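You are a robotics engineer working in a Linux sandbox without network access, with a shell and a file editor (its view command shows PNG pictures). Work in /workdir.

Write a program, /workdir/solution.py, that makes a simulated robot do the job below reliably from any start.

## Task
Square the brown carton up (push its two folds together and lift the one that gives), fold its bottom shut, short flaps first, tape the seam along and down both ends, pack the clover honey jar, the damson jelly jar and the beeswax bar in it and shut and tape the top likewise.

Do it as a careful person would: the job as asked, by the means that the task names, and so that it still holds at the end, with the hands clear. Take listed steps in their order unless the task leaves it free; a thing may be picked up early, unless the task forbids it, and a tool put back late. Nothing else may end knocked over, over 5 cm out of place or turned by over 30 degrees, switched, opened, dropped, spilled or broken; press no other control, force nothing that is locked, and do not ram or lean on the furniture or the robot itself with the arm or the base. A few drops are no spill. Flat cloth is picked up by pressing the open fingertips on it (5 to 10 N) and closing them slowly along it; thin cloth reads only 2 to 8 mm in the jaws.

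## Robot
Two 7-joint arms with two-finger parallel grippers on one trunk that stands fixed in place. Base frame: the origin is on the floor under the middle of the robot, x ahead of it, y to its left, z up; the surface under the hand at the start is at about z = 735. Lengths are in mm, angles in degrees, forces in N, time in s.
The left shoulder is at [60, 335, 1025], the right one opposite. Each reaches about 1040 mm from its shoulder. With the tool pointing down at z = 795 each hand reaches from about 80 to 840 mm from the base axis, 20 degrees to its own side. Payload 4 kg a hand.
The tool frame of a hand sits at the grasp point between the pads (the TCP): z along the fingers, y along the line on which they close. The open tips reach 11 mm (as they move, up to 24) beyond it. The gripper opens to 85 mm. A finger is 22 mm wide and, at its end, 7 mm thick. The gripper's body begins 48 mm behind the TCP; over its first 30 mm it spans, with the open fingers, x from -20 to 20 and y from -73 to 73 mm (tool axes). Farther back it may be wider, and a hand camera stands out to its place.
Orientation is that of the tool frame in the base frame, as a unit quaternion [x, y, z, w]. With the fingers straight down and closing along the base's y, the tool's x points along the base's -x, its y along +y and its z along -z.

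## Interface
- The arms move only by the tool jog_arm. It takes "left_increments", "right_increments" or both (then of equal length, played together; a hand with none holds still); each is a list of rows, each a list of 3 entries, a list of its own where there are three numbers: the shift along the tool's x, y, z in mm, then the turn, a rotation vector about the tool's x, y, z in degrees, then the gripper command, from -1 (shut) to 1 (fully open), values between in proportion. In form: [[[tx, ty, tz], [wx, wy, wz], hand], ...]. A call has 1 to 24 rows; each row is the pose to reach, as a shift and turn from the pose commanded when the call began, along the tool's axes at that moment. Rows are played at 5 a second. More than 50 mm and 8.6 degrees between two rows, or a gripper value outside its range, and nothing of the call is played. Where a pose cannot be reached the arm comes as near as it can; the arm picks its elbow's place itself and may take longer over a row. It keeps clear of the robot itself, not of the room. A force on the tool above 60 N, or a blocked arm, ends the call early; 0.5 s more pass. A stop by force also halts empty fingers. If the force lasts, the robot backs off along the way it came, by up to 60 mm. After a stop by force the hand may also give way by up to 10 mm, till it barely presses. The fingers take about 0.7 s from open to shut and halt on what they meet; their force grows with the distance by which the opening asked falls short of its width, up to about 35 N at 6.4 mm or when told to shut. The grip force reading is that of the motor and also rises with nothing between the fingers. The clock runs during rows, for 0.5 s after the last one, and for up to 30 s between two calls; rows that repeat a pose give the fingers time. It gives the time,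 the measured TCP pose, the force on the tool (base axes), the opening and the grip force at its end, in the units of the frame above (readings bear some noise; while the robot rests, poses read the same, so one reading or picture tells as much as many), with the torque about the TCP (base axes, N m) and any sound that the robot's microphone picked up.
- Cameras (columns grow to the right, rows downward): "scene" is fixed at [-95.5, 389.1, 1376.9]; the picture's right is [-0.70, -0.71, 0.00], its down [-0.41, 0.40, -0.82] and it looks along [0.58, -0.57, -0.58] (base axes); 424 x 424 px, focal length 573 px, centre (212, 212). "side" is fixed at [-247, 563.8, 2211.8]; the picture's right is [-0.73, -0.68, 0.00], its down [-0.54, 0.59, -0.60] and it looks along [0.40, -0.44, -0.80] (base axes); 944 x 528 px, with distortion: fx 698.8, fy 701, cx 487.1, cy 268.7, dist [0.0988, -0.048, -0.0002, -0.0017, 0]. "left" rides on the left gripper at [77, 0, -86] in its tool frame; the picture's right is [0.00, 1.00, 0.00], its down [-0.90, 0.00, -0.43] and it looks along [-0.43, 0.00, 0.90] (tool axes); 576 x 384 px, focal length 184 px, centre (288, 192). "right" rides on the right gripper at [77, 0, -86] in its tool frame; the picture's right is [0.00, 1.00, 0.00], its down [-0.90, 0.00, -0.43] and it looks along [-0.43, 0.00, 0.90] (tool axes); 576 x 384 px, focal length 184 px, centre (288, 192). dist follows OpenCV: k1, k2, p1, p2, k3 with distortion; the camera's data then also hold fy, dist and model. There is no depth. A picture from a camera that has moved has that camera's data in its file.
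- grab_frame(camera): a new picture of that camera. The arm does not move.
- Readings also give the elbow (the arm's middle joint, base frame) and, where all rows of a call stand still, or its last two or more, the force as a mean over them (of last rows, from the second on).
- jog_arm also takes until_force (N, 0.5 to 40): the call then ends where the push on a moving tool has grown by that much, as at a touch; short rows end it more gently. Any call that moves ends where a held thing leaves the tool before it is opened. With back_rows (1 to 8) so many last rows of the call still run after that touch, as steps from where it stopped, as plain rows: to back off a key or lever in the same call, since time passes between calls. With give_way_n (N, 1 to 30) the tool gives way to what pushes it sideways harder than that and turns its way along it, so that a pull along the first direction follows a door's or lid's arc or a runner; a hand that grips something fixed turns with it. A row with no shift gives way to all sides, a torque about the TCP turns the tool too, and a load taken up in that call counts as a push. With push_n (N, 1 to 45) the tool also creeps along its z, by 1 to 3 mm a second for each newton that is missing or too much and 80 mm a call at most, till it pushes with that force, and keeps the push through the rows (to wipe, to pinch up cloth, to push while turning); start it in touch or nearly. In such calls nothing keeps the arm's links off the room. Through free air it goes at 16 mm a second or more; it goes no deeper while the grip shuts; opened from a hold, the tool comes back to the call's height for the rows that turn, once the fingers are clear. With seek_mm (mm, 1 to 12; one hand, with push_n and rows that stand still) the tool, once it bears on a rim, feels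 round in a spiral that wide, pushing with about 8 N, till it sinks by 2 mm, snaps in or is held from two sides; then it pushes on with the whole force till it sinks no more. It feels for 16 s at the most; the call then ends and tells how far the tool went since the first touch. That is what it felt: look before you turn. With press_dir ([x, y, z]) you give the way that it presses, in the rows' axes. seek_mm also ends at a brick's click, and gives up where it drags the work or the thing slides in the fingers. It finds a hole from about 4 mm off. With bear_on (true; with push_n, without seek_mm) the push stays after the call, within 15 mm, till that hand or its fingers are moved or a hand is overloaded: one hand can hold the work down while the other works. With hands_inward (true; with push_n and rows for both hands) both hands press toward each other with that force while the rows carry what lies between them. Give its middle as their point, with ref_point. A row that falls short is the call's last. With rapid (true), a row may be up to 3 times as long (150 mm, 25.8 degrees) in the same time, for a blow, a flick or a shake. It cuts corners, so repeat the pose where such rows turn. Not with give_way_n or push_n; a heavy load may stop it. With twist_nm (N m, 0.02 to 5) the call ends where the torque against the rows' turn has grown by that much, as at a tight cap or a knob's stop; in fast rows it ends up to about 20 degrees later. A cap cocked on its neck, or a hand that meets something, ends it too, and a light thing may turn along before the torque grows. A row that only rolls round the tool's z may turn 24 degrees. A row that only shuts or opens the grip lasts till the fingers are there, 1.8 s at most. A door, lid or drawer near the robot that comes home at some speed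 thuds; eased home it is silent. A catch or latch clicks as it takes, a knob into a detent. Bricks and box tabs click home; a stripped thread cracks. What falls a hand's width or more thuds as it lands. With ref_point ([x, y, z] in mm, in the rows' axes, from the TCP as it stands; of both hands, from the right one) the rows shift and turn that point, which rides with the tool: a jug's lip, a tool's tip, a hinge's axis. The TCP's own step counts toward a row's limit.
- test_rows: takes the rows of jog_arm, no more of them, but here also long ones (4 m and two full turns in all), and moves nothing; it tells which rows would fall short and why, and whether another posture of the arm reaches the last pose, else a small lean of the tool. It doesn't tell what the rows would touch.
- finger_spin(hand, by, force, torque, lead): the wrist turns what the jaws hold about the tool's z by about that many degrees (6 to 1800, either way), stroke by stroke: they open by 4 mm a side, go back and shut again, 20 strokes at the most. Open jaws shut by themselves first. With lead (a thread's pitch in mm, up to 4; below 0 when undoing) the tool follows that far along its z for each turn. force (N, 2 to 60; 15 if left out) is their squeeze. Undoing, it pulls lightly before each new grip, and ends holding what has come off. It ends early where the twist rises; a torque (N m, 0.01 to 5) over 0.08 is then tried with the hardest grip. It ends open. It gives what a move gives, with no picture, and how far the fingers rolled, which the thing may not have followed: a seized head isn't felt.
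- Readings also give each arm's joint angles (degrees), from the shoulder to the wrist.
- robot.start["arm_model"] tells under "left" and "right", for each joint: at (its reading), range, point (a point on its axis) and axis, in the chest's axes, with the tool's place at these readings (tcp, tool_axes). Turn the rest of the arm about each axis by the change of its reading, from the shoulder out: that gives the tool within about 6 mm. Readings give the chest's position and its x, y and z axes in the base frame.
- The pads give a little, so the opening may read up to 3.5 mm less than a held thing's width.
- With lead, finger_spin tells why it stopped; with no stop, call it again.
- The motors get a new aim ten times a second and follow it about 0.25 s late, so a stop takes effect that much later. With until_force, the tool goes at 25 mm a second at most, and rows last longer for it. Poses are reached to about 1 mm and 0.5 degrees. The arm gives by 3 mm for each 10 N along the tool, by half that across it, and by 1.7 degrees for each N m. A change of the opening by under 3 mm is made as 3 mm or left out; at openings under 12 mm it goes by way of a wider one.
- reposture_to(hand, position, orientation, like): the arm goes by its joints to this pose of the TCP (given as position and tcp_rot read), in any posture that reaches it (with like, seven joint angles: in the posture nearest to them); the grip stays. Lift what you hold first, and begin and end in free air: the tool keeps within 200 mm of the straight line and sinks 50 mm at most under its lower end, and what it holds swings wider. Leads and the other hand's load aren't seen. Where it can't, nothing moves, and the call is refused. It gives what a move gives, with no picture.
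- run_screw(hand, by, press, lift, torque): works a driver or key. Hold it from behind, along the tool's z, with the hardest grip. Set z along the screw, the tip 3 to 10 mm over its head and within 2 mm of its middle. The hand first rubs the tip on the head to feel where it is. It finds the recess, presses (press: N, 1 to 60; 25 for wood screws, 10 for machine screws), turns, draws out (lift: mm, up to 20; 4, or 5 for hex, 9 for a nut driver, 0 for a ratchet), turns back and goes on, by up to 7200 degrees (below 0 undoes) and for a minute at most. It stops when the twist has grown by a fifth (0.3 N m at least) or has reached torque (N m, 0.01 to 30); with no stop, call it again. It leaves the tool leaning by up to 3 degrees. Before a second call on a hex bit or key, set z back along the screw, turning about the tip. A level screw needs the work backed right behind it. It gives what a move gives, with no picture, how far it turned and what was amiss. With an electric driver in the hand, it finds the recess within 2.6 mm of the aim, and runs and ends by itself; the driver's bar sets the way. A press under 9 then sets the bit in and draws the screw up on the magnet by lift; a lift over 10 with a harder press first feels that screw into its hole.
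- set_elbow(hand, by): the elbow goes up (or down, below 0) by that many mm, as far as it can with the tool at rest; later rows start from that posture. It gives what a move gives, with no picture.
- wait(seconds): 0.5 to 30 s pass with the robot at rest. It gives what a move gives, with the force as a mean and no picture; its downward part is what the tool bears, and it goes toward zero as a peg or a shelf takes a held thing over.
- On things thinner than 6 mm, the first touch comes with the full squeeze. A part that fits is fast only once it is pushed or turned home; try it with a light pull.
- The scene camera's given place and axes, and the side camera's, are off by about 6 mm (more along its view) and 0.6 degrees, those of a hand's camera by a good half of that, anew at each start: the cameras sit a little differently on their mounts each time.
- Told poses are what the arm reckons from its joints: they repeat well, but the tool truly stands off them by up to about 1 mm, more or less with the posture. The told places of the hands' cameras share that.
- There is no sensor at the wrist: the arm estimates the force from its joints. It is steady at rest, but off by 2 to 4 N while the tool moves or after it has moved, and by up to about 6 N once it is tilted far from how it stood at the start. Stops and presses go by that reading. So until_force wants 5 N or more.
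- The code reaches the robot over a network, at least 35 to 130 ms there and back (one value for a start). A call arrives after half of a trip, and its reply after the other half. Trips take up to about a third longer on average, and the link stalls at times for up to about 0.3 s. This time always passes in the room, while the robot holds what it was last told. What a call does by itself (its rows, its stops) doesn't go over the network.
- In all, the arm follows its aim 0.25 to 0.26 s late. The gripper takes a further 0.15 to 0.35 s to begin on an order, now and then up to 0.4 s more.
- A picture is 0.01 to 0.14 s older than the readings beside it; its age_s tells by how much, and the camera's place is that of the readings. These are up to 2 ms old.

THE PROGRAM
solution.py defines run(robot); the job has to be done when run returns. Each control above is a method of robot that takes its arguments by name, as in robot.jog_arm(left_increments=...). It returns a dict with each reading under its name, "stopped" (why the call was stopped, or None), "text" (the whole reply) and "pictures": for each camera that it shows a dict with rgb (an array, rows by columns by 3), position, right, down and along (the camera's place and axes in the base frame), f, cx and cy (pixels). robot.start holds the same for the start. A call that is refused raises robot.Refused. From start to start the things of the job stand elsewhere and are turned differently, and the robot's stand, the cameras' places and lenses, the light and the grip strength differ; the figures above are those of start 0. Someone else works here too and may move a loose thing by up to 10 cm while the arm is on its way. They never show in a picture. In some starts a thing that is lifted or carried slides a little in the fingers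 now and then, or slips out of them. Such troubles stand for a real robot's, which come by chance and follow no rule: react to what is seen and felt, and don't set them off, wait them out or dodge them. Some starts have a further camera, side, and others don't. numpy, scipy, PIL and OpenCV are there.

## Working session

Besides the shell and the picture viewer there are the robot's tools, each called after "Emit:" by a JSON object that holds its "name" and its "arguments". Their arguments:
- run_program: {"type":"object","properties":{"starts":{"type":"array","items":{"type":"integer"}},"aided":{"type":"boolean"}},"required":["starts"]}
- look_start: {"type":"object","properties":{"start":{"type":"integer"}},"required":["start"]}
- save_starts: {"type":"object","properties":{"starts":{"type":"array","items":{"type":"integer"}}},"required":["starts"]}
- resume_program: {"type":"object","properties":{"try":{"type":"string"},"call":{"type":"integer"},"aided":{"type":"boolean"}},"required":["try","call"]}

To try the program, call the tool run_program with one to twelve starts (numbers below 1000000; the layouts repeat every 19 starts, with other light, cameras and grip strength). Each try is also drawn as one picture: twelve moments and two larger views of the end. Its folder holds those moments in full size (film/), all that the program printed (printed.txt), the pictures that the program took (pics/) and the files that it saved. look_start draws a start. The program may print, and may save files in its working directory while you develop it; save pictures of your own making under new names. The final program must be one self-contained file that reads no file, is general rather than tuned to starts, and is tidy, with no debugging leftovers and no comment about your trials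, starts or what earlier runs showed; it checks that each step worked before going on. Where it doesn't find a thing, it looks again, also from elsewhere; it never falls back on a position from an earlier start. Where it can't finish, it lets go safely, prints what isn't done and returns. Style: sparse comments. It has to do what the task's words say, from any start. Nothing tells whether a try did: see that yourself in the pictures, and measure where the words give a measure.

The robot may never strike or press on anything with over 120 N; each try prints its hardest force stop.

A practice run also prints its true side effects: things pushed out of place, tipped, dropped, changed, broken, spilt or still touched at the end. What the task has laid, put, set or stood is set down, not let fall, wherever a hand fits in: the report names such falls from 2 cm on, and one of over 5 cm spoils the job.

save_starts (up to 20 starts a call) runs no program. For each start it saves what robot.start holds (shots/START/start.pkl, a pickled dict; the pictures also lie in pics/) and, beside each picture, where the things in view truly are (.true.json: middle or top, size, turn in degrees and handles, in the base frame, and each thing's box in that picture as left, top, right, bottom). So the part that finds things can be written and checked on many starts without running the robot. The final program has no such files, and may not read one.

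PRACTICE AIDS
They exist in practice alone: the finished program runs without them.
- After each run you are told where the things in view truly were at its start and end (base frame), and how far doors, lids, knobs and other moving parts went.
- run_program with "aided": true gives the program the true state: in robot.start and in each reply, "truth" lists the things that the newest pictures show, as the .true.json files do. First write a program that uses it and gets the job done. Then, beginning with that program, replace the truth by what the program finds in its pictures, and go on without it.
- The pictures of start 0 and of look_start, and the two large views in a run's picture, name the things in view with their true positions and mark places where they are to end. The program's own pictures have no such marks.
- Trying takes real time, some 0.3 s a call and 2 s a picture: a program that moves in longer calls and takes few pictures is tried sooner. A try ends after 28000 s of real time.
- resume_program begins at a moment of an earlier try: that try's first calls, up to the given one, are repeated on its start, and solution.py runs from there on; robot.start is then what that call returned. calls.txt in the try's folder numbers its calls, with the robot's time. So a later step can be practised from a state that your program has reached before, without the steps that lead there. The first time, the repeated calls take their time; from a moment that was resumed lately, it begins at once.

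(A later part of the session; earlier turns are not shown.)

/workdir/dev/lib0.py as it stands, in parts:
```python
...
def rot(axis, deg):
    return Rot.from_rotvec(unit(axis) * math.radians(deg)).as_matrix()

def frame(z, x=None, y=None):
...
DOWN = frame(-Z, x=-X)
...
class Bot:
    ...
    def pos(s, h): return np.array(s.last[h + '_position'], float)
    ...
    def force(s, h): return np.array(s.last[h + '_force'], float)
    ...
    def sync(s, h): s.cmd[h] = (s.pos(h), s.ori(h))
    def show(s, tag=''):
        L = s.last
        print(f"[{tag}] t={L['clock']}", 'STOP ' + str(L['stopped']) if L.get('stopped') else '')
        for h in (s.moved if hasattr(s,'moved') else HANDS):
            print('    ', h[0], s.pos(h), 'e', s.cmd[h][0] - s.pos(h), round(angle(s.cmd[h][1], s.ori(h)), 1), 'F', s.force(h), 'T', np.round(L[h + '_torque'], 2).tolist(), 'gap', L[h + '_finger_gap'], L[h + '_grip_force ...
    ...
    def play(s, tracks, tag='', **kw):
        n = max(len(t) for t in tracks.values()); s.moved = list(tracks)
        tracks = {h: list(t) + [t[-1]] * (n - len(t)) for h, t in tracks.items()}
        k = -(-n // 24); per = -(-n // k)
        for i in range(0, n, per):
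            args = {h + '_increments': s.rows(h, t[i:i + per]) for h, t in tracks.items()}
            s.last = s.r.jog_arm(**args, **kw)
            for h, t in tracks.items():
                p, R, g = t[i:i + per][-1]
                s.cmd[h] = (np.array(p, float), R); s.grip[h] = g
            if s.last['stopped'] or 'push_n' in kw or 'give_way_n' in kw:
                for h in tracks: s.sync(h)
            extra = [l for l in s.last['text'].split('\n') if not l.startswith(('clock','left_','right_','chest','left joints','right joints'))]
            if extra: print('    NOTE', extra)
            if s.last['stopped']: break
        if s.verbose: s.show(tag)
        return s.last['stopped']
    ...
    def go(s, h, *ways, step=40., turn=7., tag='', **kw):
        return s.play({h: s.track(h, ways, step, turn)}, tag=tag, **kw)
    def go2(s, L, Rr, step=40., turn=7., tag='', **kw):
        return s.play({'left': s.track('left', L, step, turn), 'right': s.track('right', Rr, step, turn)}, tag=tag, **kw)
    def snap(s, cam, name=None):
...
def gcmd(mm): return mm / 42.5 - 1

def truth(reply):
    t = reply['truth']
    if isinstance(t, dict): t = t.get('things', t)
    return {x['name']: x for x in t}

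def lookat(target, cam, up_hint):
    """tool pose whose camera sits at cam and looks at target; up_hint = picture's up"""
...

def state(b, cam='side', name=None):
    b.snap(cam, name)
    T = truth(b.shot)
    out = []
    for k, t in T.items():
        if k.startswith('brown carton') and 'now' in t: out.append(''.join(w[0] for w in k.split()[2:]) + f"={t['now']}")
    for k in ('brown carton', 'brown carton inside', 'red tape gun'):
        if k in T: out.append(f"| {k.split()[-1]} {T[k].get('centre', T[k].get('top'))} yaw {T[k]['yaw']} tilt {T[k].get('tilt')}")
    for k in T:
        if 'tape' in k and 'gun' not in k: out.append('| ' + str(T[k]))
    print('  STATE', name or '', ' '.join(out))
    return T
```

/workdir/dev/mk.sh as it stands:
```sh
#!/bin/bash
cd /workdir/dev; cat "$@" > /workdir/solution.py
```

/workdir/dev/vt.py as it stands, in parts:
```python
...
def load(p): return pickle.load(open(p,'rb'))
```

Emit:
{"name": "resume_program", "arguments": {"try": "003_start7", "call": 9, "aided": true}}

```text
start 7: the program ran to its end; ended at 36 s after 16 calls; force stops 0; side effects: none; picture: runs/004_start7/film.png
truly, at the start (base frame, mm): brown carton middle [412.0, -151.0, 737.0], turned -90.0 degrees; clover honey jar middle [482.0, 173.0, 768.0], turned -95.0 degrees; brown carton inside top [367.0, -151.0, 813.0], turned -90.0 degrees; damson jelly jar middle [558.0, 68.0, 768.0], turned 1.0 degrees; beeswax bar middle [346.0, 61.0, 747.0], turned 84.0 degrees; brown carton back top flap middle [500.0, -302.0, 746.0], turned to 0.0 degrees (shut 90.0, open 0.0); brown carton back wall middle [411.0, -301.0, 746.0], turned to 178.0 degrees (shut 90.0, open 0.0); brown carton back bottom flap middle [322.0, -300.0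, 746.0], turned to 0.0 degrees (shut 90.0, open 0.0); brown carton front top flap middle [501.0, -152.0, 737.0], turned to 0.0 degrees (shut 90.0, open 0.0); brown carton left top flap middle [497.0, -117.0, 743.0], turned to 0.0 degrees (shut 90.0, open 0.0); brown carton left wall middle [412.0, -116.0, 743.0], turned to 2.0 degrees (shut 90.0, open 0.0); red tape gun middle [444.0, -513.0, 764.0], turned 5.0 degrees; brown carton front bottom flap middle [323.0, -150.0, 737.0], turned to 0.0 degrees (shut 90.0, open 0.0); brown carton left bottom flap middle [327.0, -115.0, 743.0], turned to 0.0 degrees (shut 90.0, open 0.0); carton leaflet middle [759.0, -200.0, 868.0], turned -90.0 degrees
truly, at the end (base frame, mm): brown carton middle [429.0, -105.0, 737.0], turned -82.0 degrees; clover honey jar middle [482.0, 173.0, 768.0], turned -95.0 degrees; brown carton inside top [384.0, -111.0, 814.0], turned -82.0 degrees; damson jelly jar middle [558.0, 68.0, 768.0], turned 1.0 degrees; beeswax bar middle [346.0, 61.0, 747.0], turned 84.0 degrees; brown carton left wall middle [424.0, -70.0, 743.0], turned to 2.0 degrees (shut 90.0, open 0.0); brown carton left top flap middle [508.0, -58.0, 743.0], turned to 0.2 degrees (shut 90.0, open 0.0); brown carton left bottom flap middle [339.0, -82.0, 743.0], turned to 0.2 degrees (shut 90.0, open 0.0); brown carton front top flap middle [516.0, -92.0, 737.0], turned to 0.0 degrees (shut 90.0, open 0.0); brown carton front bottom flap middle [341.0, -117.0, 737.0], turned to 0.1 degrees (shut 90.0, open 0.0); red tape gun middle [444.0, -513.0, 764.0], turned 5.0 degrees; brown carton back bottom flap middle [362.0, -266.0, 746.0], turned to 0.5 degrees (shut 90.0, open 0.0); brown carton back wall middle [450.0, -253.0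, 746.0], turned to 178.0 degrees (shut 90.0, open 0.0); brown carton back top flap middle [538.0, -240.0, 746.0], turned to 0.4 degrees (shut 90.0, open 0.0); carton leaflet middle [759.0, -200.0, 868.0], turned -90.0 degrees
truly, parts that move: brown carton back top flap turns from 90 (shut) to 0 (open) degrees: 0 at the start, 0 to 0.5 on the way, 0.4 at the end; brown carton back wall turns from 90 (shut) to 0 (open) degrees: 178 at the start, 178 to 178 on the way, 178 at the end; brown carton back bottom flap turns from 90 (shut) to 0 (open) degrees: 0 at the start, 0 to 0.5 on the way, 0.5 at the end; brown carton front top flap turns from 90 (shut) to 0 (open) degrees: 0 at the start, 0 to 0 on the way, 0 at the end; brown carton left top flap turns from 90 (shut) to 0 (open) degrees: 0 at the start, 0 to 0.2 on the way, 0.2 at the end; brown carton left wall turns from 90 (shut) to 0 (open) degrees: 2 at the start, 2 to 2.1 on the way, 2 at the end; brown carton front bottom flap turns from 90 (shut) to 0 (open) degrees: 0 at the start, 0 to 0.1 on the way, 0.1 at the end; brown carton left bottom flap turns from 90 (shut) to 0 (open) degrees: 0 at the start, 0 to 0.2 on the way, 0.2 at the end
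9.0, 740.0] yaw -91.0 tilt 2 | inside [368.0, -136.0, 817.0] yaw -91.0 tilt None | gun [444.0, -513.0, 764.0] yaw 5.0 tilt 0
[arc10] t=19.2 
     r [ 412.1 -411.5  786. ] e [-0.9  2.7  1.2] 0.5 F [ 1.8 -4.7 -1.2] T [0.01, 0.34, 0.08] gap 0.0 20.4 q [-65, 62, -72, 117, 61, 55, 142]
  STATE arc10 lw=2.0 lbf=0.0 ltf=0.0 bw=178.0 fbf=0.0 btf=0.0 ftf=0.0 bbf=0.0 | carton [412.0, -139.0, 744.0] yaw -91.0 tilt 4 | inside [368.0, -133.0, 821.0] yaw -91.0 tilt None | gun [444.0, -513.0, 764.0] yaw 5.0 tilt 0
[arc30] t=21.4 
     r [ 411.8 -399.8  836. ] e [-0.6  8.4 -1.2] 0.3 F [  0.2 -15.    1.3] T [0.07, -0.02, 0.02] gap 0.0 20.0 q [-66, 56, -78, 116, 54, 59, 143]
  STATE arc30 lw=2.0 lbf=0.0 ltf=0.0 bw=178.0 fbf=0.0 ftf=0.0 btf=0.0 bbf=0.0 | carton [412.0, -134.0, 759.0] yaw -91.0 tilt 12 | inside [368.0, -118.0, 834.0] yaw -91.0 tilt None | gun [444.0, -513.0, 764.0] yaw 5.0 tilt 0
[arc60] t=23.5 
     r [ 411.6 -359.8  893.6] e [-0.4 21.8 -5.4] 1.6 F [ -2.  -39.3  11.2] T [-0.44, -0.11, 0.07] gap 0.0 20.4 q [-62, 50, -84, 114, 46, 63, 139]
  STATE arc60 lw=2.1 ltf=0.0 lbf=0.0 bw=178.0 ftf=0.0 fbf=0.0 btf=0.0 bbf=0.0 | carton [414.0, -107.0, 776.0] yaw -91.0 tilt 21 | inside [370.0, -79.0, 848.0] yaw -91.0 tilt None | gun [444.0, -513.0, 764.0] yaw 5.0 tilt 0
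    NOTE ['stops so far: 1', 'stopped in row 7 (right hand): the arm was blocked; the commanded pose is now the measured one']
[arc88] t=25.8 STOP stopped in row 7 (right hand): the arm was blocked; the commanded pose is now the measured one
     r [ 396.5 -347.6  910. ] e [0. 0. 0.] 0.0 F [ 0.6 -2.  -2.9] T [0.25, 0.09, 0.02] gap 0.0 20.1 q [-54, 45, -84, 114, 47, 71, 131]
  STATE arc88 lw=2.0 ltf=0.2 lbf=0.2 ftf=0.0 fbf=0.1 bbf=0.5 bw=178.0 btf=0.4 | carton [429.0, -105.0, 737.0] yaw -82.0 tilt 0 | inside [384.0, -111.0, 814.0] yaw -82.0 tilt None | gun [444.0, -513.0, 764.0] yaw 5.0 tilt 0
    NOTE ['stops so far: 1']
[] t=29.6 
     r [ 396.4 -406.5  949.9] e [ 0.1 -1.1  0.1] 0.2 F [ 1.   0.3 -1.3] T [-0.03, 0.25, 0.07] gap 0.0 20.9 q [-65, 45, -90, 109, 45, 78, 143]
  STATE rel lw=2.0 ltf=0.2 lbf=0.2 ftf=0.0 fbf=0.1 bbf=0.5 bw=178.0 btf=0.4 | carton [429.0, -105.0, 737.0] yaw -82.0 tilt 0 | inside [384.0, -111.0, 814.0] yaw -82.0 tilt None | gun [444.0, -513.0, 764.0] yaw 5.0 tilt 0
  STATE rel2 lw=2.0 ltf=0.2 lbf=0.2 ftf=0.0 fbf=0.1 bbf=0.5 bw=178.0 btf=0.4 | carton [429.0, -105.0, 737.0] yaw -82.0 tilt 0 | inside [384.0, -111.0, 814.0] yaw -82.0 tilt None | gun [444.0, -513.0, 764.0] yaw 5.0 tilt 0
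```

```bash
cd /workdir/dev; python3 - <<'EOF'
s=open('lib0.py').read()
s=s.replace("""            if extra: print('    NOTE', extra)""","""            extra = [l[:90] for l in extra if not l.startswith(('stops so far', 'stopped in row'))]
            if extra: print('    NOTE', extra)""")
s=s.replace("""'STOP ' + str(L['stopped']) if""","""'STOP ' + str(L['stopped'])[11:75] if""")
s=s.replace("""    for k in ('brown carton', 'brown carton inside', 'red tape gun'):""","""    for k in keys:""").replace("def state(b, cam='side', name=None):","def state(b, cam='side', name=None, keys=('brown carton',)):")
open('lib0.py','w').write(s)
EOF
cat > e3.py <<'EOF'
def run(robot):
    b = Bot(robot); b.verbose=False
    def tip(p, R): return p - R[:,2]*24
    T = truth(robot.start)
    for trial,(tl,tr,hl,hr,lift) in enumerate([(10,10,0.3,7,'right'),(0,0,.5,.5,'left'),(0,0,.5,.5,'right')]):
        c = np.array(T['brown carton']['centre']); c[2] = 735
        u = rot(Z, T['brown carton']['yaw']) @ X
        v = np.cross(Z, u)
        def P(a, bb, z): return c + a*u + bb*v + z*Z
        RL = rot(v,-tl) @ frame(-Z, x=-v); RR = rot(v,tr) @ frame(-Z, x=-v)
        b.go2([(tip(P(-122,0,60),RL), RL, -1)], [(tip(P(272,0,60),RR), RR, -1)], tag='above')
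        b.go2([(tip(P(-122,0,6),RL),)], [(tip(P(272,0,6),RR),)])
        for h,hh in (('left',hl),('right',hr)):
            b.go(h, (b.cmd[h][0]-Z*12,), until_force=5, step=2, tag='touch')
            print(h, b.pos(h), RL[:,2], RR[:,2])
            b.go(h, (b.pos(h)+[0,0,hh],))
        b.go('left', (b.cmd['left'][0]+u*5,), step=4)
        b.go('right', (b.cmd['right'][0]-u*30,), until_force=8, step=3, tag='push')
        for k in range(6):
            b.go2([(b.cmd['left'][0]+u*2.5,)], [(b.cmd['right'][0]-u*2.5,)], step=1)
            print(trial, b.pos('left'), b.pos('right'), b.force('left'), b.force('right'))
            T=state(b,'scene')
            if abs(b.force('right')[1])>38 or T['brown carton left wall']['now']>4: break
        for k in range(3):
            b.go(lift, (b.cmd[lift][0]+Z*5,), step=1)
            print(trial, 'lift', b.pos('left'), b.pos('right'), b.force('left'), b.force('right'))
            T=state(b,'scene',f't{trial}_{k}')
        if T['brown carton left wall']['now']>4: return
        b.go(lift, (b.cmd[lift][0]-Z*15,), step=3)
        b.go2([(b.pos('left')-u*8,),(b.pos('left')-u*8+Z*50,)], [(b.pos('right')+u*8,),(b.pos('right')+u*8+Z*50,)], step=10)
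        T=state(b,'scene')
EOF
./mk.sh lib0.py e3.py
```

```text
(no output)
```

Emit:
{"name": "run_program", "arguments": {"starts": [7], "aided": true}}

```text
start 7: the program ran to its end; ended at 27 s after 26 calls; force stops 0; side effects: porch carton is still touched; porch carton right is still touched; porch carton back is still touched; porch carton left is still touched; picture: runs/005_start7/film.png
truly, at the start (base frame, mm): brown carton middle [412.0, -151.0, 737.0], turned -90.0 degrees; clover honey jar middle [482.0, 173.0, 768.0], turned -95.0 degrees; brown carton inside top [367.0, -151.0, 813.0], turned -90.0 degrees; damson jelly jar middle [558.0, 68.0, 768.0], turned 1.0 degrees; beeswax bar middle [346.0, 61.0, 747.0], turned 84.0 degrees; brown carton back top flap middle [500.0, -302.0, 746.0], turned to 0.0 degrees (shut 90.0, open 0.0); brown carton back wall middle [411.0, -301.0, 746.0], turned to 178.0 degrees (shut 90.0, open 0.0); brown carton back bottom flap middle [322.0, -300.0, 746.0], turned to 0.0 degrees (shut 90.0, open 0.0); brown carton front top flap middle [501.0, -152.0, 737.0], turned to 0.0 degrees (shut 90.0, open 0.0); brown carton left top flap middle [497.0, -117.0, 743.0], turned to 0.0 degrees (shut 90.0, open 0.0); brown carton left wall middle [412.0, -116.0, 743.0], turned to 2.0 degrees (shut 90.0, open 0.0); red tape gun middle [444.0, -513.0, 764.0], turned 5.0 degrees; brown carton front bottom flap middle [323.0, -150.0, 737.0], turned to 0.0 degrees (shut 90.0, open 0.0); brown carton left bottom flap middle [327.0, -115.0, 743.0], turned to 0.0 degrees (shut 90.0, open 0.0); carton leaflet middle [759.0, -200.0, 868.0], turned -90.0 degrees
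truly, at the end (base frame, mm): brown carton middle [413.0, -144.0, 737.0], turned -90.0 degrees; clover honey jar middle [482.0, 173.0, 768.0], turned -95.0 degrees; brown carton inside top [369.0, -144.0, 813.0], turned -90.0 degrees; damson jelly jar middle [558.0, 68.0, 768.0], turned 1.0 degrees; beeswax bar middle [346.0, 61.0, 747.0], turned 84.0 degrees; brown carton left wall middle [413.0, -108.0, 751.0], turned to 7.9 degrees (shut 90.0, open 0.0); brown carton right wall middle [412.0, -329.0, 747.0], turned to 7.9 degrees (shut 90.0, open 0.0); red tape gun middle [444.0, -513.0, 764.0], turned 5.0 degrees; brown carton left bottom flap middle [329.0, -108.0, 751.0], turned to 0.0 degrees (shut 90.0, open 0.0); brown carton left top flap middle [498.0, -109.0, 751.0], turned to 0.0 degrees (shut 90.0, open 0.0); brown carton back wall middle [412.0, -293.0, 761.0], turned to 172.1 degrees (shut 90.0, open 0.0); brown carton right bottom flap middle [327.0, -328.0, 747.0], turned to -0.0 degrees (shut 90.0, open 0.0); brown carton back top flap middle [501.0, -294.0, 761.0], turned to 0.0 degrees (shut 90.0, open 0.0); brown carton front bottom flap middle [324.0, -144.0, 737.0], turned to 0.0 degrees (shut 90.0, open 0.0); brown carton back bottom flap middle [323.0, -292.0, 761.0], turned to 0.0 degrees (shut 90.0, open 0.0); brown carton front top flap middle [502.0, -145.0, 737.0], turned to 0.0 degrees (shut 90.0, open 0.0)
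truly, parts that move: brown carton back top flap turns from 90 (shut) to 0 (open) degrees: 0 at the start, 0 to 0 on the way, 0 at the end; brown carton back wall turns from 90 (shut) to 0 (open) degrees: 178 at the start, 172.1 to 178 on the way, 172.1 at the end; brown carton back bottom flap turns from 90 (shut) to 0 (open) degrees: 0 at the start, 0 to 0 on the way, 0 at the end; brown carton front top flap turns from 90 (shut) to 0 (open) degrees: 0 at the start, 0 to 0 on the way, 0 at the end; brown carton left top flap turns from 90 (shut) to 0 (open) degrees: 0 at the start, 0 to 0 on the way, 0 at the end; brown carton left wall turns from 90 (shut) to 0 (open) degrees: 2 at the start, 2 to 7.9 on the way, 7.9 at the end; brown carton front bottom flap turns from 90 (shut) to 0 (open) degrees: 0 at the start, 0 to 0 on the way, 0 at the end; brown carton left bottom flap turns from 90 (shut) to 0 (open) degrees: 0 at the start, 0 to 0 on the way, 0 at the end
left [412.6 -25.4 758.6] [ 0.  -0.2 -1. ] [-0.   0.2 -1. ]
right [ 411.9 -427.6  759.1] [ 0.  -0.2 -1. ] [-0.   0.2 -1. ]
0 [412.8 -25.8 759.2] [ 412.1 -413.5  765.7] [-1.8  7.3  2. ] [-0.7 -4.4 -3. ]
  STATE  lw=2.0 lbf=0.0 ltf=0.0 bw=178.0 btf=0.0 fbf=0.0 ftf=0.0 bbf=0.0 | carton [412.0, -145.0, 737.0] yaw -90.0 tilt 0
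0 [413.2 -26.2 759.2] [ 412.7 -413.1  765.9] [-2.9 10.8  3. ] [ 0.9 -8.5 -2.9]
  STATE  lw=2.0 lbf=0.0 ltf=0.0 bw=178.0 btf=0.0 fbf=0.0 ftf=0.0 bbf=0.0 | carton [413.0, -145.0, 737.0] yaw -90.0 tilt 0
0 [413.4 -26.4 759.3] [ 412.5 -412.8  766. ] [-3.  14.6  4.4] [  0.1 -13.2  -3.1]
  STATE  lw=2.0 lbf=0.0 bw=178.0 ltf=0.0 btf=0.0 fbf=0.0 ftf=0.0 bbf=0.0 | carton [413.0, -145.0, 737.0] yaw -90.0 tilt 0
0 [413.4 -26.6 759.4] [ 412.2 -412.1  765.9] [-2.6 18.2  5.6] [ -0.4 -15.9  -2.4]
  STATE  lw=2.0 bw=178.0 lbf=0.0 ltf=0.0 btf=0.0 fbf=0.0 ftf=0.0 bbf=0.0 | carton [413.0, -144.0, 737.0] yaw -90.0 tilt 0
0 [413.4 -26.7 759.2] [ 412.4 -411.7  766. ] [-2.4 20.4  6.5] [ -1.5 -20.2  -2.5]
  STATE  lw=2.1 bw=178.0 lbf=0.0 ltf=0.0 btf=0.0 fbf=0.0 ftf=0.0 bbf=0.0 | carton [413.0, -144.0, 737.0] yaw -90.0 tilt 0
0 [413.5 -26.9 759.3] [ 412.7 -411.2  766.2] [-3.5 24.   7.7] [ -0.9 -23.4  -2.3]
  STATE  lw=2.1 bw=177.9 lbf=0.0 ltf=0.0 btf=0.0 fbf=0.0 bbf=0.0 ftf=0.0 | carton [413.0, -144.0, 737.0] yaw -90.0 tilt 0
0 lift [413.6 -26.8 759.3] [ 412.4 -411.   771.5] [-3.5 23.9  7.6] [  1.  -23.5   0.6]
  STATE t0_0 lw=4.0 bw=176.0 lbf=0.0 ltf=0.0 btf=0.0 fbf=0.0 bbf=0.0 ftf=0.0 | carton [413.0, -144.0, 737.0] yaw -90.0 tilt 0
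0 lift [413.7 -26.9 759.3] [ 412.2 -410.4  776.7] [-3.2 23.9  7.6] [ -0.3 -20.7  -2.3]
  STATE t0_1 lw=6.0 lbf=0.0 ltf=0.0 bw=174.0 btf=0.0 fbf=0.0 bbf=0.0 ftf=0.0 | carton [413.0, -144.0, 737.0] yaw -91.0 tilt 0
0 lift [413.7 -26.9 759.3] [ 412.2 -410.   781.5] [-3.2 23.6  7.4] [  0.2 -20.5  -0.7]
  STATE t0_2 lw=7.9 lbf=0.0 ltf=0.0 bw=172.1 rbf=-0.0 btf=0.0 fbf=0.0 bbf=0.0 ftf=0.0 | carton [413.0, -144.0, 737.0] yaw -90.0 tilt 0
```

```bash
cd /workdir/dev; cat > e3b.py <<'EOF'
def run(robot):
    b = Bot(robot); b.verbose=True
    u=-Y; v=X
    pl,RL=b.cmd['left']; pr,RR=b.cmd['right']
    # resumed under load: the commanded pose lies ahead of the measured one
    b.cmd['left']=(pl+u*7.5,RL); b.cmd['right']=(pr-u*10,RR)
    tl=pl+RL[:,2]*24; tr=pr+RR[:,2]*24
    def arc(th,pre): 
        a,a0=math.radians(th),math.radians(7.9)
        return tr + u*(150*(math.cos(a)-math.cos(a0))-pre) + Z*150*(math.sin(a)-math.sin(a0))
    def L(t,pre):
        R=rot(v,-t)@frame(-Z,x=-v); return (tl+u*pre+Z*(t-10)*.06-R[:,2]*24,R,-1)
    def seg(a,c,p0,p1,t0,t1):
        n=8
        b.play({'left':[L(t0+(t1-t0)*k/n,(p0+(p1-p0)*k/n)*.75) for k in range(1,n+1)],
                'right':[(arc(a+(c-a)*k/n,p0+(p1-p0)*k/n)-RR[:,2]*24,RR,-1) for k in range(1,n+1)]},tag=f'arc{c}')
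        state(b,'scene',f'arc{c}')
    seg(7.9,20,10,5,10,10); seg(20,40,5,3,10,25); seg(40,65,3,3,25,42); seg(65,88,3,3,42,42)
    def off():
        b.go('right', (b.cmd['right'][0]+u*70,), step=5)
        state(b,'scene')
        robot.wait(seconds=5)
        state(b,'scene','rel')
    off()
EOF
./mk.sh lib0.py e3b.py
```

```text
(no output)
```

Emit:
{"name": "resume_program", "arguments": {"try": "005_start7", "call": 26, "aided": true}}

```text
start 7: the program ran to its end; ended at 46 s after 12 calls; force stops 0; side effects: none; picture: runs/006_start7/film.png
truly, at the start (base frame, mm): brown carton middle [412.0, -151.0, 737.0], turned -90.0 degrees; clover honey jar middle [482.0, 173.0, 768.0], turned -95.0 degrees; brown carton inside top [367.0, -151.0, 813.0], turned -90.0 degrees; damson jelly jar middle [558.0, 68.0, 768.0], turned 1.0 degrees; beeswax bar middle [346.0, 61.0, 747.0], turned 84.0 degrees; brown carton back top flap middle [500.0, -302.0, 746.0], turned to 0.0 degrees (shut 90.0, open 0.0); brown carton back wall middle [411.0, -301.0, 746.0], turned to 178.0 degrees (shut 90.0, open 0.0); brown carton back bottom flap middle [322.0, -300.0, 746.0], turned to 0.0 degrees (shut 90.0, open 0.0); brown carton front top flap middle [501.0, -152.0, 737.0], turned to 0.0 degrees (shut 90.0, open 0.0); brown carton left top flap middle [497.0, -117.0, 743.0], turned to 0.0 degrees (shut 90.0, open 0.0); brown carton left wall middle [412.0, -116.0, 743.0], turned to 2.0 degrees (shut 90.0, open 0.0); red tape gun middle [444.0, -513.0, 764.0], turned 5.0 degrees; brown carton front bottom flap middle [323.0, -150.0, 737.0], turned to 0.0 degrees (shut 90.0, open 0.0); brown carton left bottom flap middle [327.0, -115.0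, 743.0], turned to 0.0 degrees (shut 90.0, open 0.0); carton leaflet middle [759.0, -200.0, 868.0], turned -90.0 degrees
truly, at the end (base frame, mm): brown carton middle [412.0, -156.0, 737.0], turned -90.0 degrees; clover honey jar middle [482.0, 173.0, 768.0], turned -95.0 degrees; brown carton inside top [367.0, -155.0, 813.0], turned -90.0 degrees; damson jelly jar middle [558.0, 68.0, 768.0], turned 1.0 degrees; beeswax bar middle [346.0, 61.0, 747.0], turned 84.0 degrees; brown carton left wall middle [412.0, -106.0, 783.0], turned to 34.8 degrees (shut 90.0, open 0.0); brown carton back wall middle [411.0, -279.0, 826.0], turned to 145.2 degrees (shut 90.0, open 0.0); brown carton left top flap middle [497.0, -107.0, 783.0], turned to -0.0 degrees (shut 90.0, open 0.0); brown carton left bottom flap middle [327.0, -105.0, 783.0], turned to 0.0 degrees (shut 90.0, open 0.0); brown carton back top flap middle [500.0, -279.0, 826.0], turned to 0.0 degrees (shut 90.0, open 0.0); brown carton back bottom flap middle [322.0, -278.0, 826.0], turned to 0.0 degrees (shut 90.0, open 0.0); brown carton right bottom flap middle [325.0, -328.0, 780.0], turned to -0.0 degrees (shut 90.0, open 0.0); brown carton front top flap middle [500.0, -156.0, 737.0], turned to 0.1 degrees (shut 90.0, open 0.0); brown carton front bottom flap middle [323.0, -155.0, 737.0], turned to 0.0 degrees (shut 90.0, open 0.0); red tape gun middle [444.0, -513.0, 764.0], turned 5.0 degrees; carton leaflet middle [759.0, -200.0, 868.0], turned -90.0 degrees
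truly, parts that move: brown carton back top flap turns from 90 (shut) to 0 (open) degrees: 0 at the start, 0 to 0 on the way, 0 at the end; brown carton back wall turns from 90 (shut) to 0 (open) degrees: 178 at the start, 86.4 to 178 on the way, 145.2 at the end; brown carton back bottom flap turns from 90 (shut) to 0 (open) degrees: 0 at the start, 0 to 0 on the way, 0 at the end; brown carton front top flap turns from 90 (shut) to 0 (open) degrees: 0 at the start, 0 to 0.1 on the way, 0.1 at the end; brown carton left top flap turns from 90 (shut) to 0 (open) degrees: 0 at the start, 0 to 0 on the way, -0 at the end; brown carton left wall turns from 90 (shut) to 0 (open) degrees: 2 at the start, 2 to 93.6 on the way, 34.8 at the end; brown carton front bottom flap turns from 90 (shut) to 0 (open) degrees: 0 at the start, 0 to 0.1 on the way, 0 at the end; brown carton left bottom flap turns from 90 (shut) to 0 (open) degrees: 0 at the start, 0 to 0 on the way, 0 at the end
[arc20] t=28.9 
     l [414.1 -26.9 759.1] e [-0.2 -2.9  0.1] 0.7 F [-0.9 17.7  4.9] T [-0.11, -0.16, -0.04] gap 0.0 20.3 q [23, 48, -27, 102, 25, 28, 118]
     r [ 412.3 -403.7  812.7] e [ 0.1  6.5 -0.3] 0.5 F [  0.  -14.5   0.4] T [0.06, 0.05, 0.04] gap 0.0 19.9 q [-63, 57, -74, 118, 57, 56, 140]
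  STATE arc20 lw=20.3 lbf=0.0 ltf=0.0 bw=159.8 rbf=-0.0 btf=0.0 bbf=0.0 fbf=0.0 ftf=0.0 | carton [413.0, -146.0, 737.0] yaw -91.0 tilt 0
[arc40] t=31.6 
     l [413.8 -22.6 757.8] e [0.1 0.3 0.4] 1.0 F [-1.6 12.9  4.4] T [0.15, -0.17, -0.12] gap 0.0 20.2 q [8, 51, -36, 112, 27, 10, 126]
     r [ 412.1 -378.4  859.4] e [ 0.3  5.3 -1.9] 0.8 F [ -1.9 -12.4   2.6] T [0.25, 0.07, 0.04] gap 0.0 20.1 q [-63, 53, -79, 116, 51, 60, 140]
  STATE arc40 lw=41.4 lbf=0.0 ltf=0.0 bw=138.6 rbf=-0.0 btf=0.0 bbf=0.0 fbf=0.0 ftf=0.0 | carton [413.0, -147.0, 737.0] yaw -91.0 tilt 0
[arc65] t=34.0 
     l [413.8 -20.1 755.2] e [0.1 3.7 0.1] 1.3 F [-4.4  9.7  3.8] T [0.0, -0.48, 0.57] gap 0.0 19.7 q [-10, 64, -46, 118, 35, -3, 134]
     r [ 411.5 -324.7  899.9] e [ 0.9  3.1 -2.9] 1.2 F [ 1.  -5.1  3.6] T [0.18, 0.11, 0.18] gap 0.0 20.5 q [-58, 48, -84, 115, 45, 62, 136]
  STATE arc65 lw=69.5 lbf=0.0 ltf=0.0 bw=110.5 rbf=-0.0 btf=0.0 bbf=0.0 fbf=0.0 ftf=0.0 | carton [412.0, -151.0, 739.0] yaw -91.0 tilt 1
[arc88] t=36.3 
     l [413.1 -22.5 755.3] e [ 0.8  6.1 -0. ] 1.6 F [-4.4  5.4  2.7] T [-0.04, -0.43, 0.54] gap 0.0 20.1 q [-10, 64, -46, 118, 35, -4, 134]
     r [ 410.2 -265.3  913.5] e [ 2.2  1.8 -2.5] 1.3 F [ 0.  -1.2 -0.4] T [-0.05, -0.04, 0.17] gap 0.0 20.5 q [-50, 44, -83, 114, 42, 60, 129]
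  STATE arc88 lw=93.6 ltf=-0.0 lbf=0.0 bw=86.4 rbf=-0.0 btf=0.0 bbf=0.0 ftf=0.1 fbf=0.1 | carton [410.0, -157.0, 738.0] yaw -91.0 tilt 1
[] t=39.8 
     r [ 411.  -334.7  912.2] e [ 1.4  1.2 -1.2] 1.5 F [ 2.1 -1.8 -0.1] T [0.34, 0.51, 0.06] gap 0.0 20.2 q [-61, 47, -86, 114, 43, 64, 138]
  STATE  lw=34.8 bw=145.2 ltf=-0.0 lbf=0.0 btf=0.0 bbf=0.0 rbf=-0.0 ftf=0.1 fbf=0.0 | carton [412.0, -156.0, 737.0] yaw -90.0 tilt 0
  STATE rel lw=34.8 bw=145.2 ltf=-0.0 lbf=0.0 btf=0.0 bbf=0.0 rbf=-0.0 ftf=0.1 fbf=0.0 | carton [412.0, -156.0, 737.0] yaw -90.0 tilt 0
```

```bash
cd /workdir/dev; cat > kin.py <<'EOF'
import numpy as np, math, pickle
from scipy.spatial.transform import Rotation as Rot
def skew(a): return np.array([[0,-a[2],a[1]],[a[2],0,-a[0]],[-a[1],a[0],0.]])
class Arm:
    def __init__(s, start, h):
        m = start['arm_model'][h]
        o = np.array(start['chest position']); A = np.array(start['chest axes']).T
        s.q0 = np.array(m['at']); s.lim = np.array(m['range'])
        s.pt = np.array(m['point']) @ A.T + o
        ax = np.array(m['axis']) @ A.T; s.ax = ax/np.linalg.norm(ax,axis=1)[:,None]
        s.K = [skew(a) for a in s.ax]; s.K2=[k@k for k in s.K]
        s.p = A @ np.array(m['tcp']) + o
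        s.R = Rot.from_matrix(A @ np.array(m['tool_axes']).T).as_matrix()
    def fk(s, q):
        R = np.eye(3); t = np.zeros(3); pts = []; axs = []
        for i, d in enumerate(np.radians(np.asarray(q) - s.q0)):
            pts.append(R @ s.pt[i] + t); axs.append(R @ s.ax[i])
            Ri = np.eye(3) + math.sin(d) * s.K[i] + (1 - math.cos(d)) * s.K2[i]
            t = t + R @ (s.pt[i] - Ri @ s.pt[i]); R = R @ Ri
        return R @ s.p + t, R @ s.R, np.array(pts), np.array(axs)
    def ik(s, p, R, q, it=60, pref=None, margin=2):
        q = np.array(q, float)
        for k in range(it):
            pc, Rc, pts, axs = s.fk(q)
            e = np.r_[(p - pc) / 300, Rot.from_matrix(R @ Rc.T).as_rotvec()]
            if np.linalg.norm(e) < 1e-3 and (pref is None or k>20): break
            J = np.vstack([np.cross(axs, pc - pts).T / 300, axs.T])
            free=np.ones(7)
            for _ in range(3):
                Jf=J*free
                Ji = Jf.T @ np.linalg.inv(Jf @ Jf.T + 1e-3 * np.eye(6))
                dq = Ji @ e
                if pref is not None and k<it-8: dq += free*((np.eye(7) - Ji @ Jf) @ (np.radians(pref - q) * .15*free))
                dq = np.degrees(dq); dq *= min(1, 20 / (np.abs(dq).max() + 1e-9))
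                bad=((q+dq<s.lim[:,0]+margin)&(q<=s.lim[:,0]+margin+1e-6))|((q+dq>s.lim[:,1]-margin)&(q>=s.lim[:,1]-margin-1e-6))
                if not (bad&(free>0)).any(): break
                free[bad]=0
            q = np.clip(q + dq, s.lim[:, 0] + margin, s.lim[:, 1] - margin)
        pc, Rc, pts, axs = s.fk(q)
        return q, np.linalg.norm(p - pc) + 5 * math.degrees(Rot.from_matrix(R @ Rc.T).magnitude())
    def all_ik(s, p, R, n=30, seed=0):
        rng=np.random.default_rng(seed); out=[]
        for i in range(n):
            q=s.q0 if i==0 else rng.uniform(s.lim[:,0]*.7,s.lim[:,1]*.7)
            q,e=s.ik(p,R,q)
            if e<2: out.append(q)
        return out
def arms(i=7):
    st=pickle.load(open(f'/workdir/shots/{i}/start.pkl','rb'))
    return {h:Arm(st,h) for h in ('left','right')}
if __name__=='__main__':
    np.set_printoptions(precision=1, suppress=True, linewidth=200)
    A=arms()
    print(A['right'].fk([-17.4, 49.2, -63.6, 81.8, 67.6, 60.0, 122.3])[0], [696.8, -201.0, 957.0])
    for h in A:
        p,R,pts,axs=A[h].fk(np.zeros(7)); print(h,p,R,pts,axs,sep='\n')
EOF
python3 kin.py
```

```text
[ 696.6 -201.4  956.5] [696.8, -201.0, 957.0]
left
[  59.8  328.7 2069.2]
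[[-1.  0.  0.]
 [-0. -1.  0.]
 [ 0.  0.  1.]]
[[  59.9  330.   896.2]
 [  59.9  335.3 1024.6]
 [  59.9  341.8 1235. ]
 [  59.9  335.4 1445.3]
 [  59.9  329.1 1653.7]
 [  59.9  328.9 1759.7]
 [  59.9  328.7 1927.1]]
[[ 0.  0. -1.]
 [-0.  1.  0.]
 [ 0.  0.  1.]
 [-0.  1. -0.]
 [-0.  0.  1.]
 [-0.  1. -0.]
 [ 0.  0.  1.]]
right
[  60.2 -328.6 2069.2]
[[-1.  0.  0.]
 [-0. -1. -0.]
 [ 0. -0.  1.]]
[[  60.1 -330.   896.2]
 [  60.1 -335.4 1024.6]
 [  60.1 -341.7 1235. ]
 [  60.1 -335.4 1445.4]
 [  60.1 -329.  1653.8]
 [  60.1 -328.9 1759.7]
 [  60.1 -328.7 1927.2]]
[[ 0.  0.  1.]
 [-0.  1.  0.]
 [-0.  0. -1.]
 [-0.  1.  0.]
 [ 0.  0. -1.]
 [-0.  1.  0.]
 [-0.  0. -1.]]
```

```bash
cd /workdir/dev; sed -n '/^def skew/,/^def arms/p' kin.py | head -n -1 > kinlib.py; cat >> lib0.py <<'EOF'

def repost(b, h, p, R, like=None, tag='repost'):
    kw = {} if like is None else dict(like=[float(x) for x in like])
    b.last = b.r.reposture_to(hand=h, position=[float(x) for x in p], orientation=Rot.from_matrix(R).as_quat().tolist(), **kw)
    b.cmd[h] = (np.array(p, float), R); b.moved = [h]
    if b.last['stopped']: b.sync(h)
    if b.verbose: b.show(tag)
EOF
cat > t1.py <<'EOF'
from kin import *; from lib0 import *
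A=arms()
Rg=rot(Z,60)
pt=np.array([400,-200,950.])
print(A['right'].ik(pt, Rg@DOWN, A['right'].q0))
roller=pt+Rg@np.array([141+38,-50+16,0]); print(roller)
for nm,off,up in (('top',[0,0,150],-Y),('top2',[-10,60,130],-Y),('front',[30,140,20],Z),('front',[30,140,20],-Z),('f2',[-90,110,30],Z),('f2',[-90,110,30],-Z),('f3',[100,100,30],Z)):
    for up in (up,X,-X,Y):
        p,R=lookat(roller,roller+off,up)
        print(nm,up,p,R[:,2],*A['left'].ik(p,R,A['left'].q0,pref=A['left'].q0))
EOF
python3 t1.py
```

```text
(array([-31.1,  48.1, -92.3, 107.9,  49.1,  79.8, 166. ]), np.float64(0.034781456725183214))
[518.9 -62.  950. ]
top [-0. -1. -0.] [518.9 -29.4 989.2] [ 0.  -0.4 -0.9] [ 15.1  32.9 -18.6  79.6 -14.4  56.7  67. ] 0.1429968751812064
top [1. 0. 0.] [486.4 -62.  989.2] [ 0.4  0.  -0.9] [ 69.4  29.6  25.8  85.6   8.3  50.2 -52.8] 0.003197371856342859
top [-1. -0. -0.] [551.5 -62.  989.2] [-0.4  0.  -0.9] [ 29.3  64.4 -19.7  16.3   1.5 115.  139.4] 53.45408640586024
top [0. 1. 0.] [518.9 -94.5 989.2] [ 0.   0.4 -0.9] [ 27.7  67.2 -87.4  59.9  77.7 115.  173. ] 168.63544660029544
top2 [-0. -1. -0.] [517.7 -18.7 966.1] [ 0.  -0.8 -0.6] [ -8.7  37.9 -35.1  99.6 -46.   37.  110.5] 0.12473532498703384
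top2 [1. 0. 0.] [484.2 -49.2 977.6] [ 0.5 -0.4 -0.8] [ 72.6  21.4  37.4 111.3 142.7 -16.2 164.7] 0.02666564178863168
top2 [-1. -0. -0.] [549.1 -47.3 981.7] [-0.4 -0.4 -0.8] [ 12.1  58.7 -39.1  39.7   0.6  92.8 148.5] 0.2766869904199878
top2 [0. 1. 0.] [515.6 -77.8 993.3] [ 0.1  0.  -1. ] [  17.8   74.8 -113.4   71.2   91.8  115.   173. ] 87.55748567652542
front [0. 0. 1.] [526.9 -24.8 922.4] [-0.2 -0.9  0.3] [-18.2  90.1 -48.6  78.8 -54.2  71.5 145.4] 0.08723117726303573
front [1. 0. 0.] [494.1 -22.5 955.6] [ 0.2 -1.  -0.1] [-33.6  75.2 -80.6 121.3 173.    9.7 173. ] 69.7286169484546
front [-1. -0. -0.] [557.8 -35.9 953.7] [-0.6 -0.8 -0.1] [  -3.    98.7 -107.5   35.6   25.4   97.2  173. ] 0.03586977267339137
front [0. 1. 0.] [552.2 -37.3 972.2] [-0.5 -0.8 -0.4] [  10.4  107.6 -173.    55.5   90.3  115.   173. ] 27.784256747032906
front [-0. -0. -1.] [525.  -33.6 986.9] [-0.2 -0.8 -0.6] [ -21.2  116.8 -131.2  100.    87.3   90.4  173. ] 364.98967537830026
front [1. 0. 0.] [494.1 -22.5 955.6] [ 0.2 -1.  -0.1] [-33.6  75.2 -80.6 121.3 173.    9.7 173. ] 69.7286169484546
front [-1. -0. -0.] [557.8 -35.9 953.7] [-0.6 -0.8 -0.1] [  -3.    98.7 -107.5   35.6   25.4   97.2  173. ] 0.03586977267339137
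front [0. 1. 0.] [552.2 -37.3 972.2] [-0.5 -0.8 -0.4] [  10.4  107.6 -173.    55.5   90.3  115.   173. ] 27.784256747032906
f2 [0. 0. 1.] [493.3 -30.6 925.3] [ 0.6 -0.8  0.2] [  37.7   65.1   12.   130.8 -161.8  115.   173. ] 66.7117508292524
f2 [1. 0. 0.] [472.  -55.3 951.8] [ 0.9 -0.4 -0.1] [ 38.7  55.2 -31.6 135.7 146.8 102.7 121.6] 0.35244841614493616
f2 [-1. -0. -0.] [523.1 -16.4 962.4] [ 0.2 -0.9 -0.3] [-34.8  77.9 -78.5 114.6  18.2  -1.  158.6] 0.2196671097731091
f2 [0. 1. 0.] [474.2 -57.1 964.9] [ 0.9 -0.4 -0.3] [ 27.2  48.1 -48.1 133.1 138.6  87.6 114.8] 0.3421643975128759
f2 [-0. -0. -1.] [501.8 -41.1 989. ] [ 0.5 -0.6 -0.6] [ 10.6  22.3 -27.6 120.6  24.2 -12.2 173. ] 0.35786283872770497
f2 [1. 0. 0.] [472.  -55.3 951.8] [ 0.9 -0.4 -0.1] [ 38.7  55.2 -31.6 135.7 146.8 102.7 121.6] 0.35244841614493616
f2 [-1. -0. -0.] [523.1 -16.4 962.4] [ 0.2 -0.9 -0.3] [-34.8  77.9 -78.5 114.6  18.2  -1.  158.6] 0.2196671097731091
f2 [0. 1. 0.] [474.2 -57.1 964.9] [ 0.9 -0.4 -0.3] [ 27.2  48.1 -48.1 133.1 138.6  87.6 114.8] 0.3421643975128759
f3 [0. 0. 1.] [547.1 -33.8 925.2] [-0.7 -0.7  0.2] [   7.3  105.9 -103.2   13.8    7.4  115.    97.4] 7.9763455712711275
f3 [1. 0. 0.] [518.8 -17.  963.5] [-0.3 -0.9 -0.3] [ -6.9  57.2 -25.3  81.1 -54.7  73.3  34.3] 0.17859267608465879
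f3 [-1. -0. -0.] [565.8 -60.2 950.5] [-0.9 -0.3 -0.1] [  8.8  93.2 -89.6  21.   11.4 115.  173. ] 141.87940999130632
f3 [0. 1. 0.] [563.9 -62.1 963.5] [-0.9 -0.3 -0.3] [   9.5   98.1 -136.3   33.8   55.8  115.   173. ] 162.78302699313468
```

```bash
cd /workdir/dev; cat > e4.py <<'EOF'
def run(robot):
    b = Bot(robot)
    T = truth(robot.start); gun=T['red tape gun']
    G = rot(Z, gun['yaw']); g=np.array(gun['centre'])
    pg = g + G@[-38,-16,0]
    b.go('right', (pg+Z*90, G@DOWN, gcmd(50)), (pg,))
    b.go('right', (None,None,-1), tag='grip')
    b.go('right', (pg+Z*10,), step=5)
    b.go('right', (pg+Z*190,), step=20, tag='lift')
    state(b,'side',keys=['red tape gun'])
    Rg=rot(Z,60); pt=np.array([400,-200,950.])
    b.go('right', (pt,Rg@DOWN), step=25, turn=5)
    state(b,'side',keys=['red tape gun'])
    roller=pt+Rg@np.array([141+38,-50+16,0])
    for nm,off,up in (('top',[0,0,150],-Y),('top2',[-10,70,130],-Y),('front',[30,140,20],Z),('under',[10,120,-60],Z)):
        p,R=lookat(roller,roller+off,up)
        b.go('left',(p-R[:,2]*30,R),(p,R),tag=nm)
        b.sync('left')
        state(b,'left',nm,keys=['red tape gun'])
        b.snap('right',nm+'r')
    b.snap('scene','sc')
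EOF
./mk.sh lib0.py e4.py
```

```text
(no output)
```

Emit:
{"name": "run_program", "arguments": {"starts": [7], "aided": true}}

```text
start 7: the program ran to its end; ended at 23 s after 20 calls; force stops 0; side effects: porch tape gun is still touched; picture: runs/007_start7/film.png
truly, at the start (base frame, mm): brown carton middle [412.0, -151.0, 737.0], turned -90.0 degrees; clover honey jar middle [482.0, 173.0, 768.0], turned -95.0 degrees; brown carton inside top [367.0, -151.0, 813.0], turned -90.0 degrees; damson jelly jar middle [558.0, 68.0, 768.0], turned 1.0 degrees; beeswax bar middle [346.0, 61.0, 747.0], turned 84.0 degrees; brown carton back top flap middle [500.0, -302.0, 746.0], turned to 0.0 degrees (shut 90.0, open 0.0); brown carton back wall middle [411.0, -301.0, 746.0], turned to 178.0 degrees (shut 90.0, open 0.0); brown carton back bottom flap middle [322.0, -300.0, 746.0], turned to 0.0 degrees (shut 90.0, open 0.0); brown carton front top flap middle [501.0, -152.0, 737.0], turned to 0.0 degrees (shut 90.0, open 0.0); brown carton left top flap middle [497.0, -117.0, 743.0], turned to 0.0 degrees (shut 90.0, open 0.0); brown carton left wall middle [412.0, -116.0, 743.0], turned to 2.0 degrees (shut 90.0, open 0.0); red tape gun middle [444.0, -513.0, 764.0], turned 5.0 degrees; brown carton front bottom flap middle [323.0, -150.0, 737.0], turned to 0.0 degrees (shut 90.0, open 0.0); brown carton left bottom flap middle [327.0, -115.0, 743.0], turned to 0.0 degrees (shut 90.0, open 0.0); carton leaflet middle [759.0, -200.0, 868.0], turned -90.0 degrees
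truly, at the end (base frame, mm): brown carton middle [412.0, -151.0, 737.0], turned -90.0 degrees; clover honey jar middle [482.0, 173.0, 768.0], turned -95.0 degrees; brown carton inside top [367.0, -151.0, 813.0], turned -90.0 degrees; damson jelly jar middle [558.0, 68.0, 768.0], turned 1.0 degrees; beeswax bar middle [346.0, 61.0, 747.0], turned 84.0 degrees; red tape gun middle [407.0, -153.0, 927.0], turned 60.0 degrees; brown carton left top flap middle [497.0, -117.0, 743.0], turned to 0.0 degrees (shut 90.0, open 0.0); brown carton front top flap middle [501.0, -152.0, 737.0], turned to 0.0 degrees (shut 90.0, open 0.0); brown carton left wall middle [412.0, -116.0, 743.0], turned to 2.0 degrees (shut 90.0, open 0.0); brown carton back wall middle [411.0, -301.0, 746.0], turned to 178.0 degrees (shut 90.0, open 0.0); brown carton front bottom flap middle [323.0, -150.0, 737.0], turned to 0.0 degrees (shut 90.0, open 0.0); brown carton left bottom flap middle [327.0, -115.0, 743.0], turned to 0.0 degrees (shut 90.0, open 0.0); brown carton back bottom flap middle [322.0, -300.0, 746.0], turned to 0.0 degrees (shut 90.0, open 0.0); brown carton back top flap middle [500.0, -302.0, 746.0], turned to 0.0 degrees (shut 90.0, open 0.0); carton leaflet middle [759.0, -200.0, 868.0], turned -90.0 degrees
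truly, parts that move: brown carton back top flap turns from 90 (shut) to 0 (open) degrees: 0 at the start, 0 to 0 on the way, 0 at the end; brown carton back wall turns from 90 (shut) to 0 (open) degrees: 178 at the start, 178 to 178 on the way, 178 at the end; brown carton back bottom flap turns from 90 (shut) to 0 (open) degrees: 0 at the start, 0 to 0 on the way, 0 at the end; brown carton front top flap turns from 90 (shut) to 0 (open) degrees: 0 at the start, 0 to 0 on the way, 0 at the end; brown carton left top flap turns from 90 (shut) to 0 (open) degrees: 0 at the start, 0 to 0 on the way, 0 at the end; brown carton left wall turns from 90 (shut) to 0 (open) degrees: 2 at the start, 2 to 2 on the way, 2 at the end; brown carton front bottom flap turns from 90 (shut) to 0 (open) degrees: 0 at the start, 0 to 0 on the way, 0 at the end; brown carton left bottom flap turns from 90 (shut) to 0 (open) degrees: 0 at the start, 0 to 0 on the way, 0 at the end
[] t=2.8 
     r [ 407.1 -532.4  763.6] e [0.4 0.1 0.4] 0.2 F [-1.8 -0.9  0.1] T [0.26, -0.2, 0.16] gap 50.3 0.0 q [-71, 64, -69, 114, 72, 62, 151]
[grip] t=4.7 
     r [ 407.  -532.3  763.9] e [0.5 0.  0.1] 0.3 F [-1.7 -0.7 -0.5] T [0.15, 0.0, 0.16] gap 21.8 26.1 q [-71, 64, -69, 114, 72, 62, 151]
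[] t=5.7 
     r [ 407.  -532.8  774.3] e [ 0.5  0.5 -0.3] 0.5 F [-0.7  0.  -5.6] T [-0.2, 0.22, 0.01] gap 21.8 25.9 q [-71, 63, -70, 113, 70, 63, 152]
[lift] t=8.3 
     r [ 406.9 -532.3  954.5] e [ 0.6  0.  -0.5] 0.4 F [ 0.4 -0.8 -5.4] T [0.05, 0.36, 0.07] gap 21.8 25.5 q [-78, 48, -87, 101, 49, 81, 166]
  STATE  bw=178.0 bbf=0.0 btf=0.0 lw=2.0 ltf=0.0 fbf=0.0 ftf=0.0 | gun [450.0, -511.0, 932.0] yaw 5.0 tilt 31
[] t=12.0 
     r [ 399.7 -200.7  949.7] e [0.3 0.7 0.3] 0.5 F [-0.3 -2.2 -4. ] T [0.08, 0.03, 0.08] gap 21.8 25.9 q [-31, 48, -93, 108, 50, 80, 165]
  STATE  lw=2.0 bw=178.0 fbf=0.0 lbf=0.0 bbf=0.0 ftf=0.0 ltf=0.0 btf=0.0 | gun [407.0, -153.0, 928.0] yaw 59.0 tilt 31
[top] t=15.8 
     l [519.  -30.2 989.7] e [-0.1  0.8 -0.5] 0.4 F [-2.8  1.6  1.5] T [-0.06, -0.38, 0.25] gap 85.1 0.0 q [13, 34, -22, 79, -12, 57, 66]
  STATE top lw=2.0 bw=178.0 fbf=0.0 lbf=0.0 bbf=0.0 ftf=0.0 ltf=0.0 btf=0.0 | gun [407.0, -153.0, 927.0] yaw 60.0 tilt 31
[top2] t=18.0 
     l [517.2 -15.1 966.8] e [ 0.4 -0.6  0.6] 0.5 F [-4.7  4.8  0.7] T [-0.28, -0.37, 0.46] gap 85.1 0.0 q [-18, 43, -48, 101, -40, 32, 109]
  STATE top2 lw=2.0 bw=178.0 fbf=0.0 lbf=0.0 bbf=0.0 ftf=0.0 ltf=0.0 btf=0.0 | gun [407.0, -153.0, 927.0] yaw 60.0 tilt 31
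[front] t=20.7 
     l [527.8 -24.6 922.4] e [-0.9 -0.2  0. ] 0.3 F [-6.7  7.1 -2.8] T [-0.18, 0.51, 1.06] gap 85.1 0.1 q [-23, 97, -62, 79, -40, 63, 137]
  STATE front ltf=0.0 lw=2.0 ftf=0.0 bw=178.0 fbf=0.0 lbf=0.0 bbf=0.0 btf=0.0 | gun [407.0, -153.0, 927.0] yaw 60.0 tilt 31
    NOTE ['the left forearm leant on something, up to 29 N']
[under] t=22.2 STOP row 3 (left hand): the arm was blocked; the commanded pose is no
     l [526.1 -27.  914.5] e [0. 0. 0.] 0.0 F [-7.8  4.  -2.8] T [-0.22, 0.64, 1.07] gap 85.1 0.1 q [-22, 105, -64, 76, -41, 66, 142]
  STATE under ltf=0.0 ftf=0.0 lw=2.0 bw=178.0 fbf=0.0 lbf=0.0 bbf=0.0 btf=0.0 | gun [407.0, -153.0, 927.0] yaw 60.0 tilt 31
```

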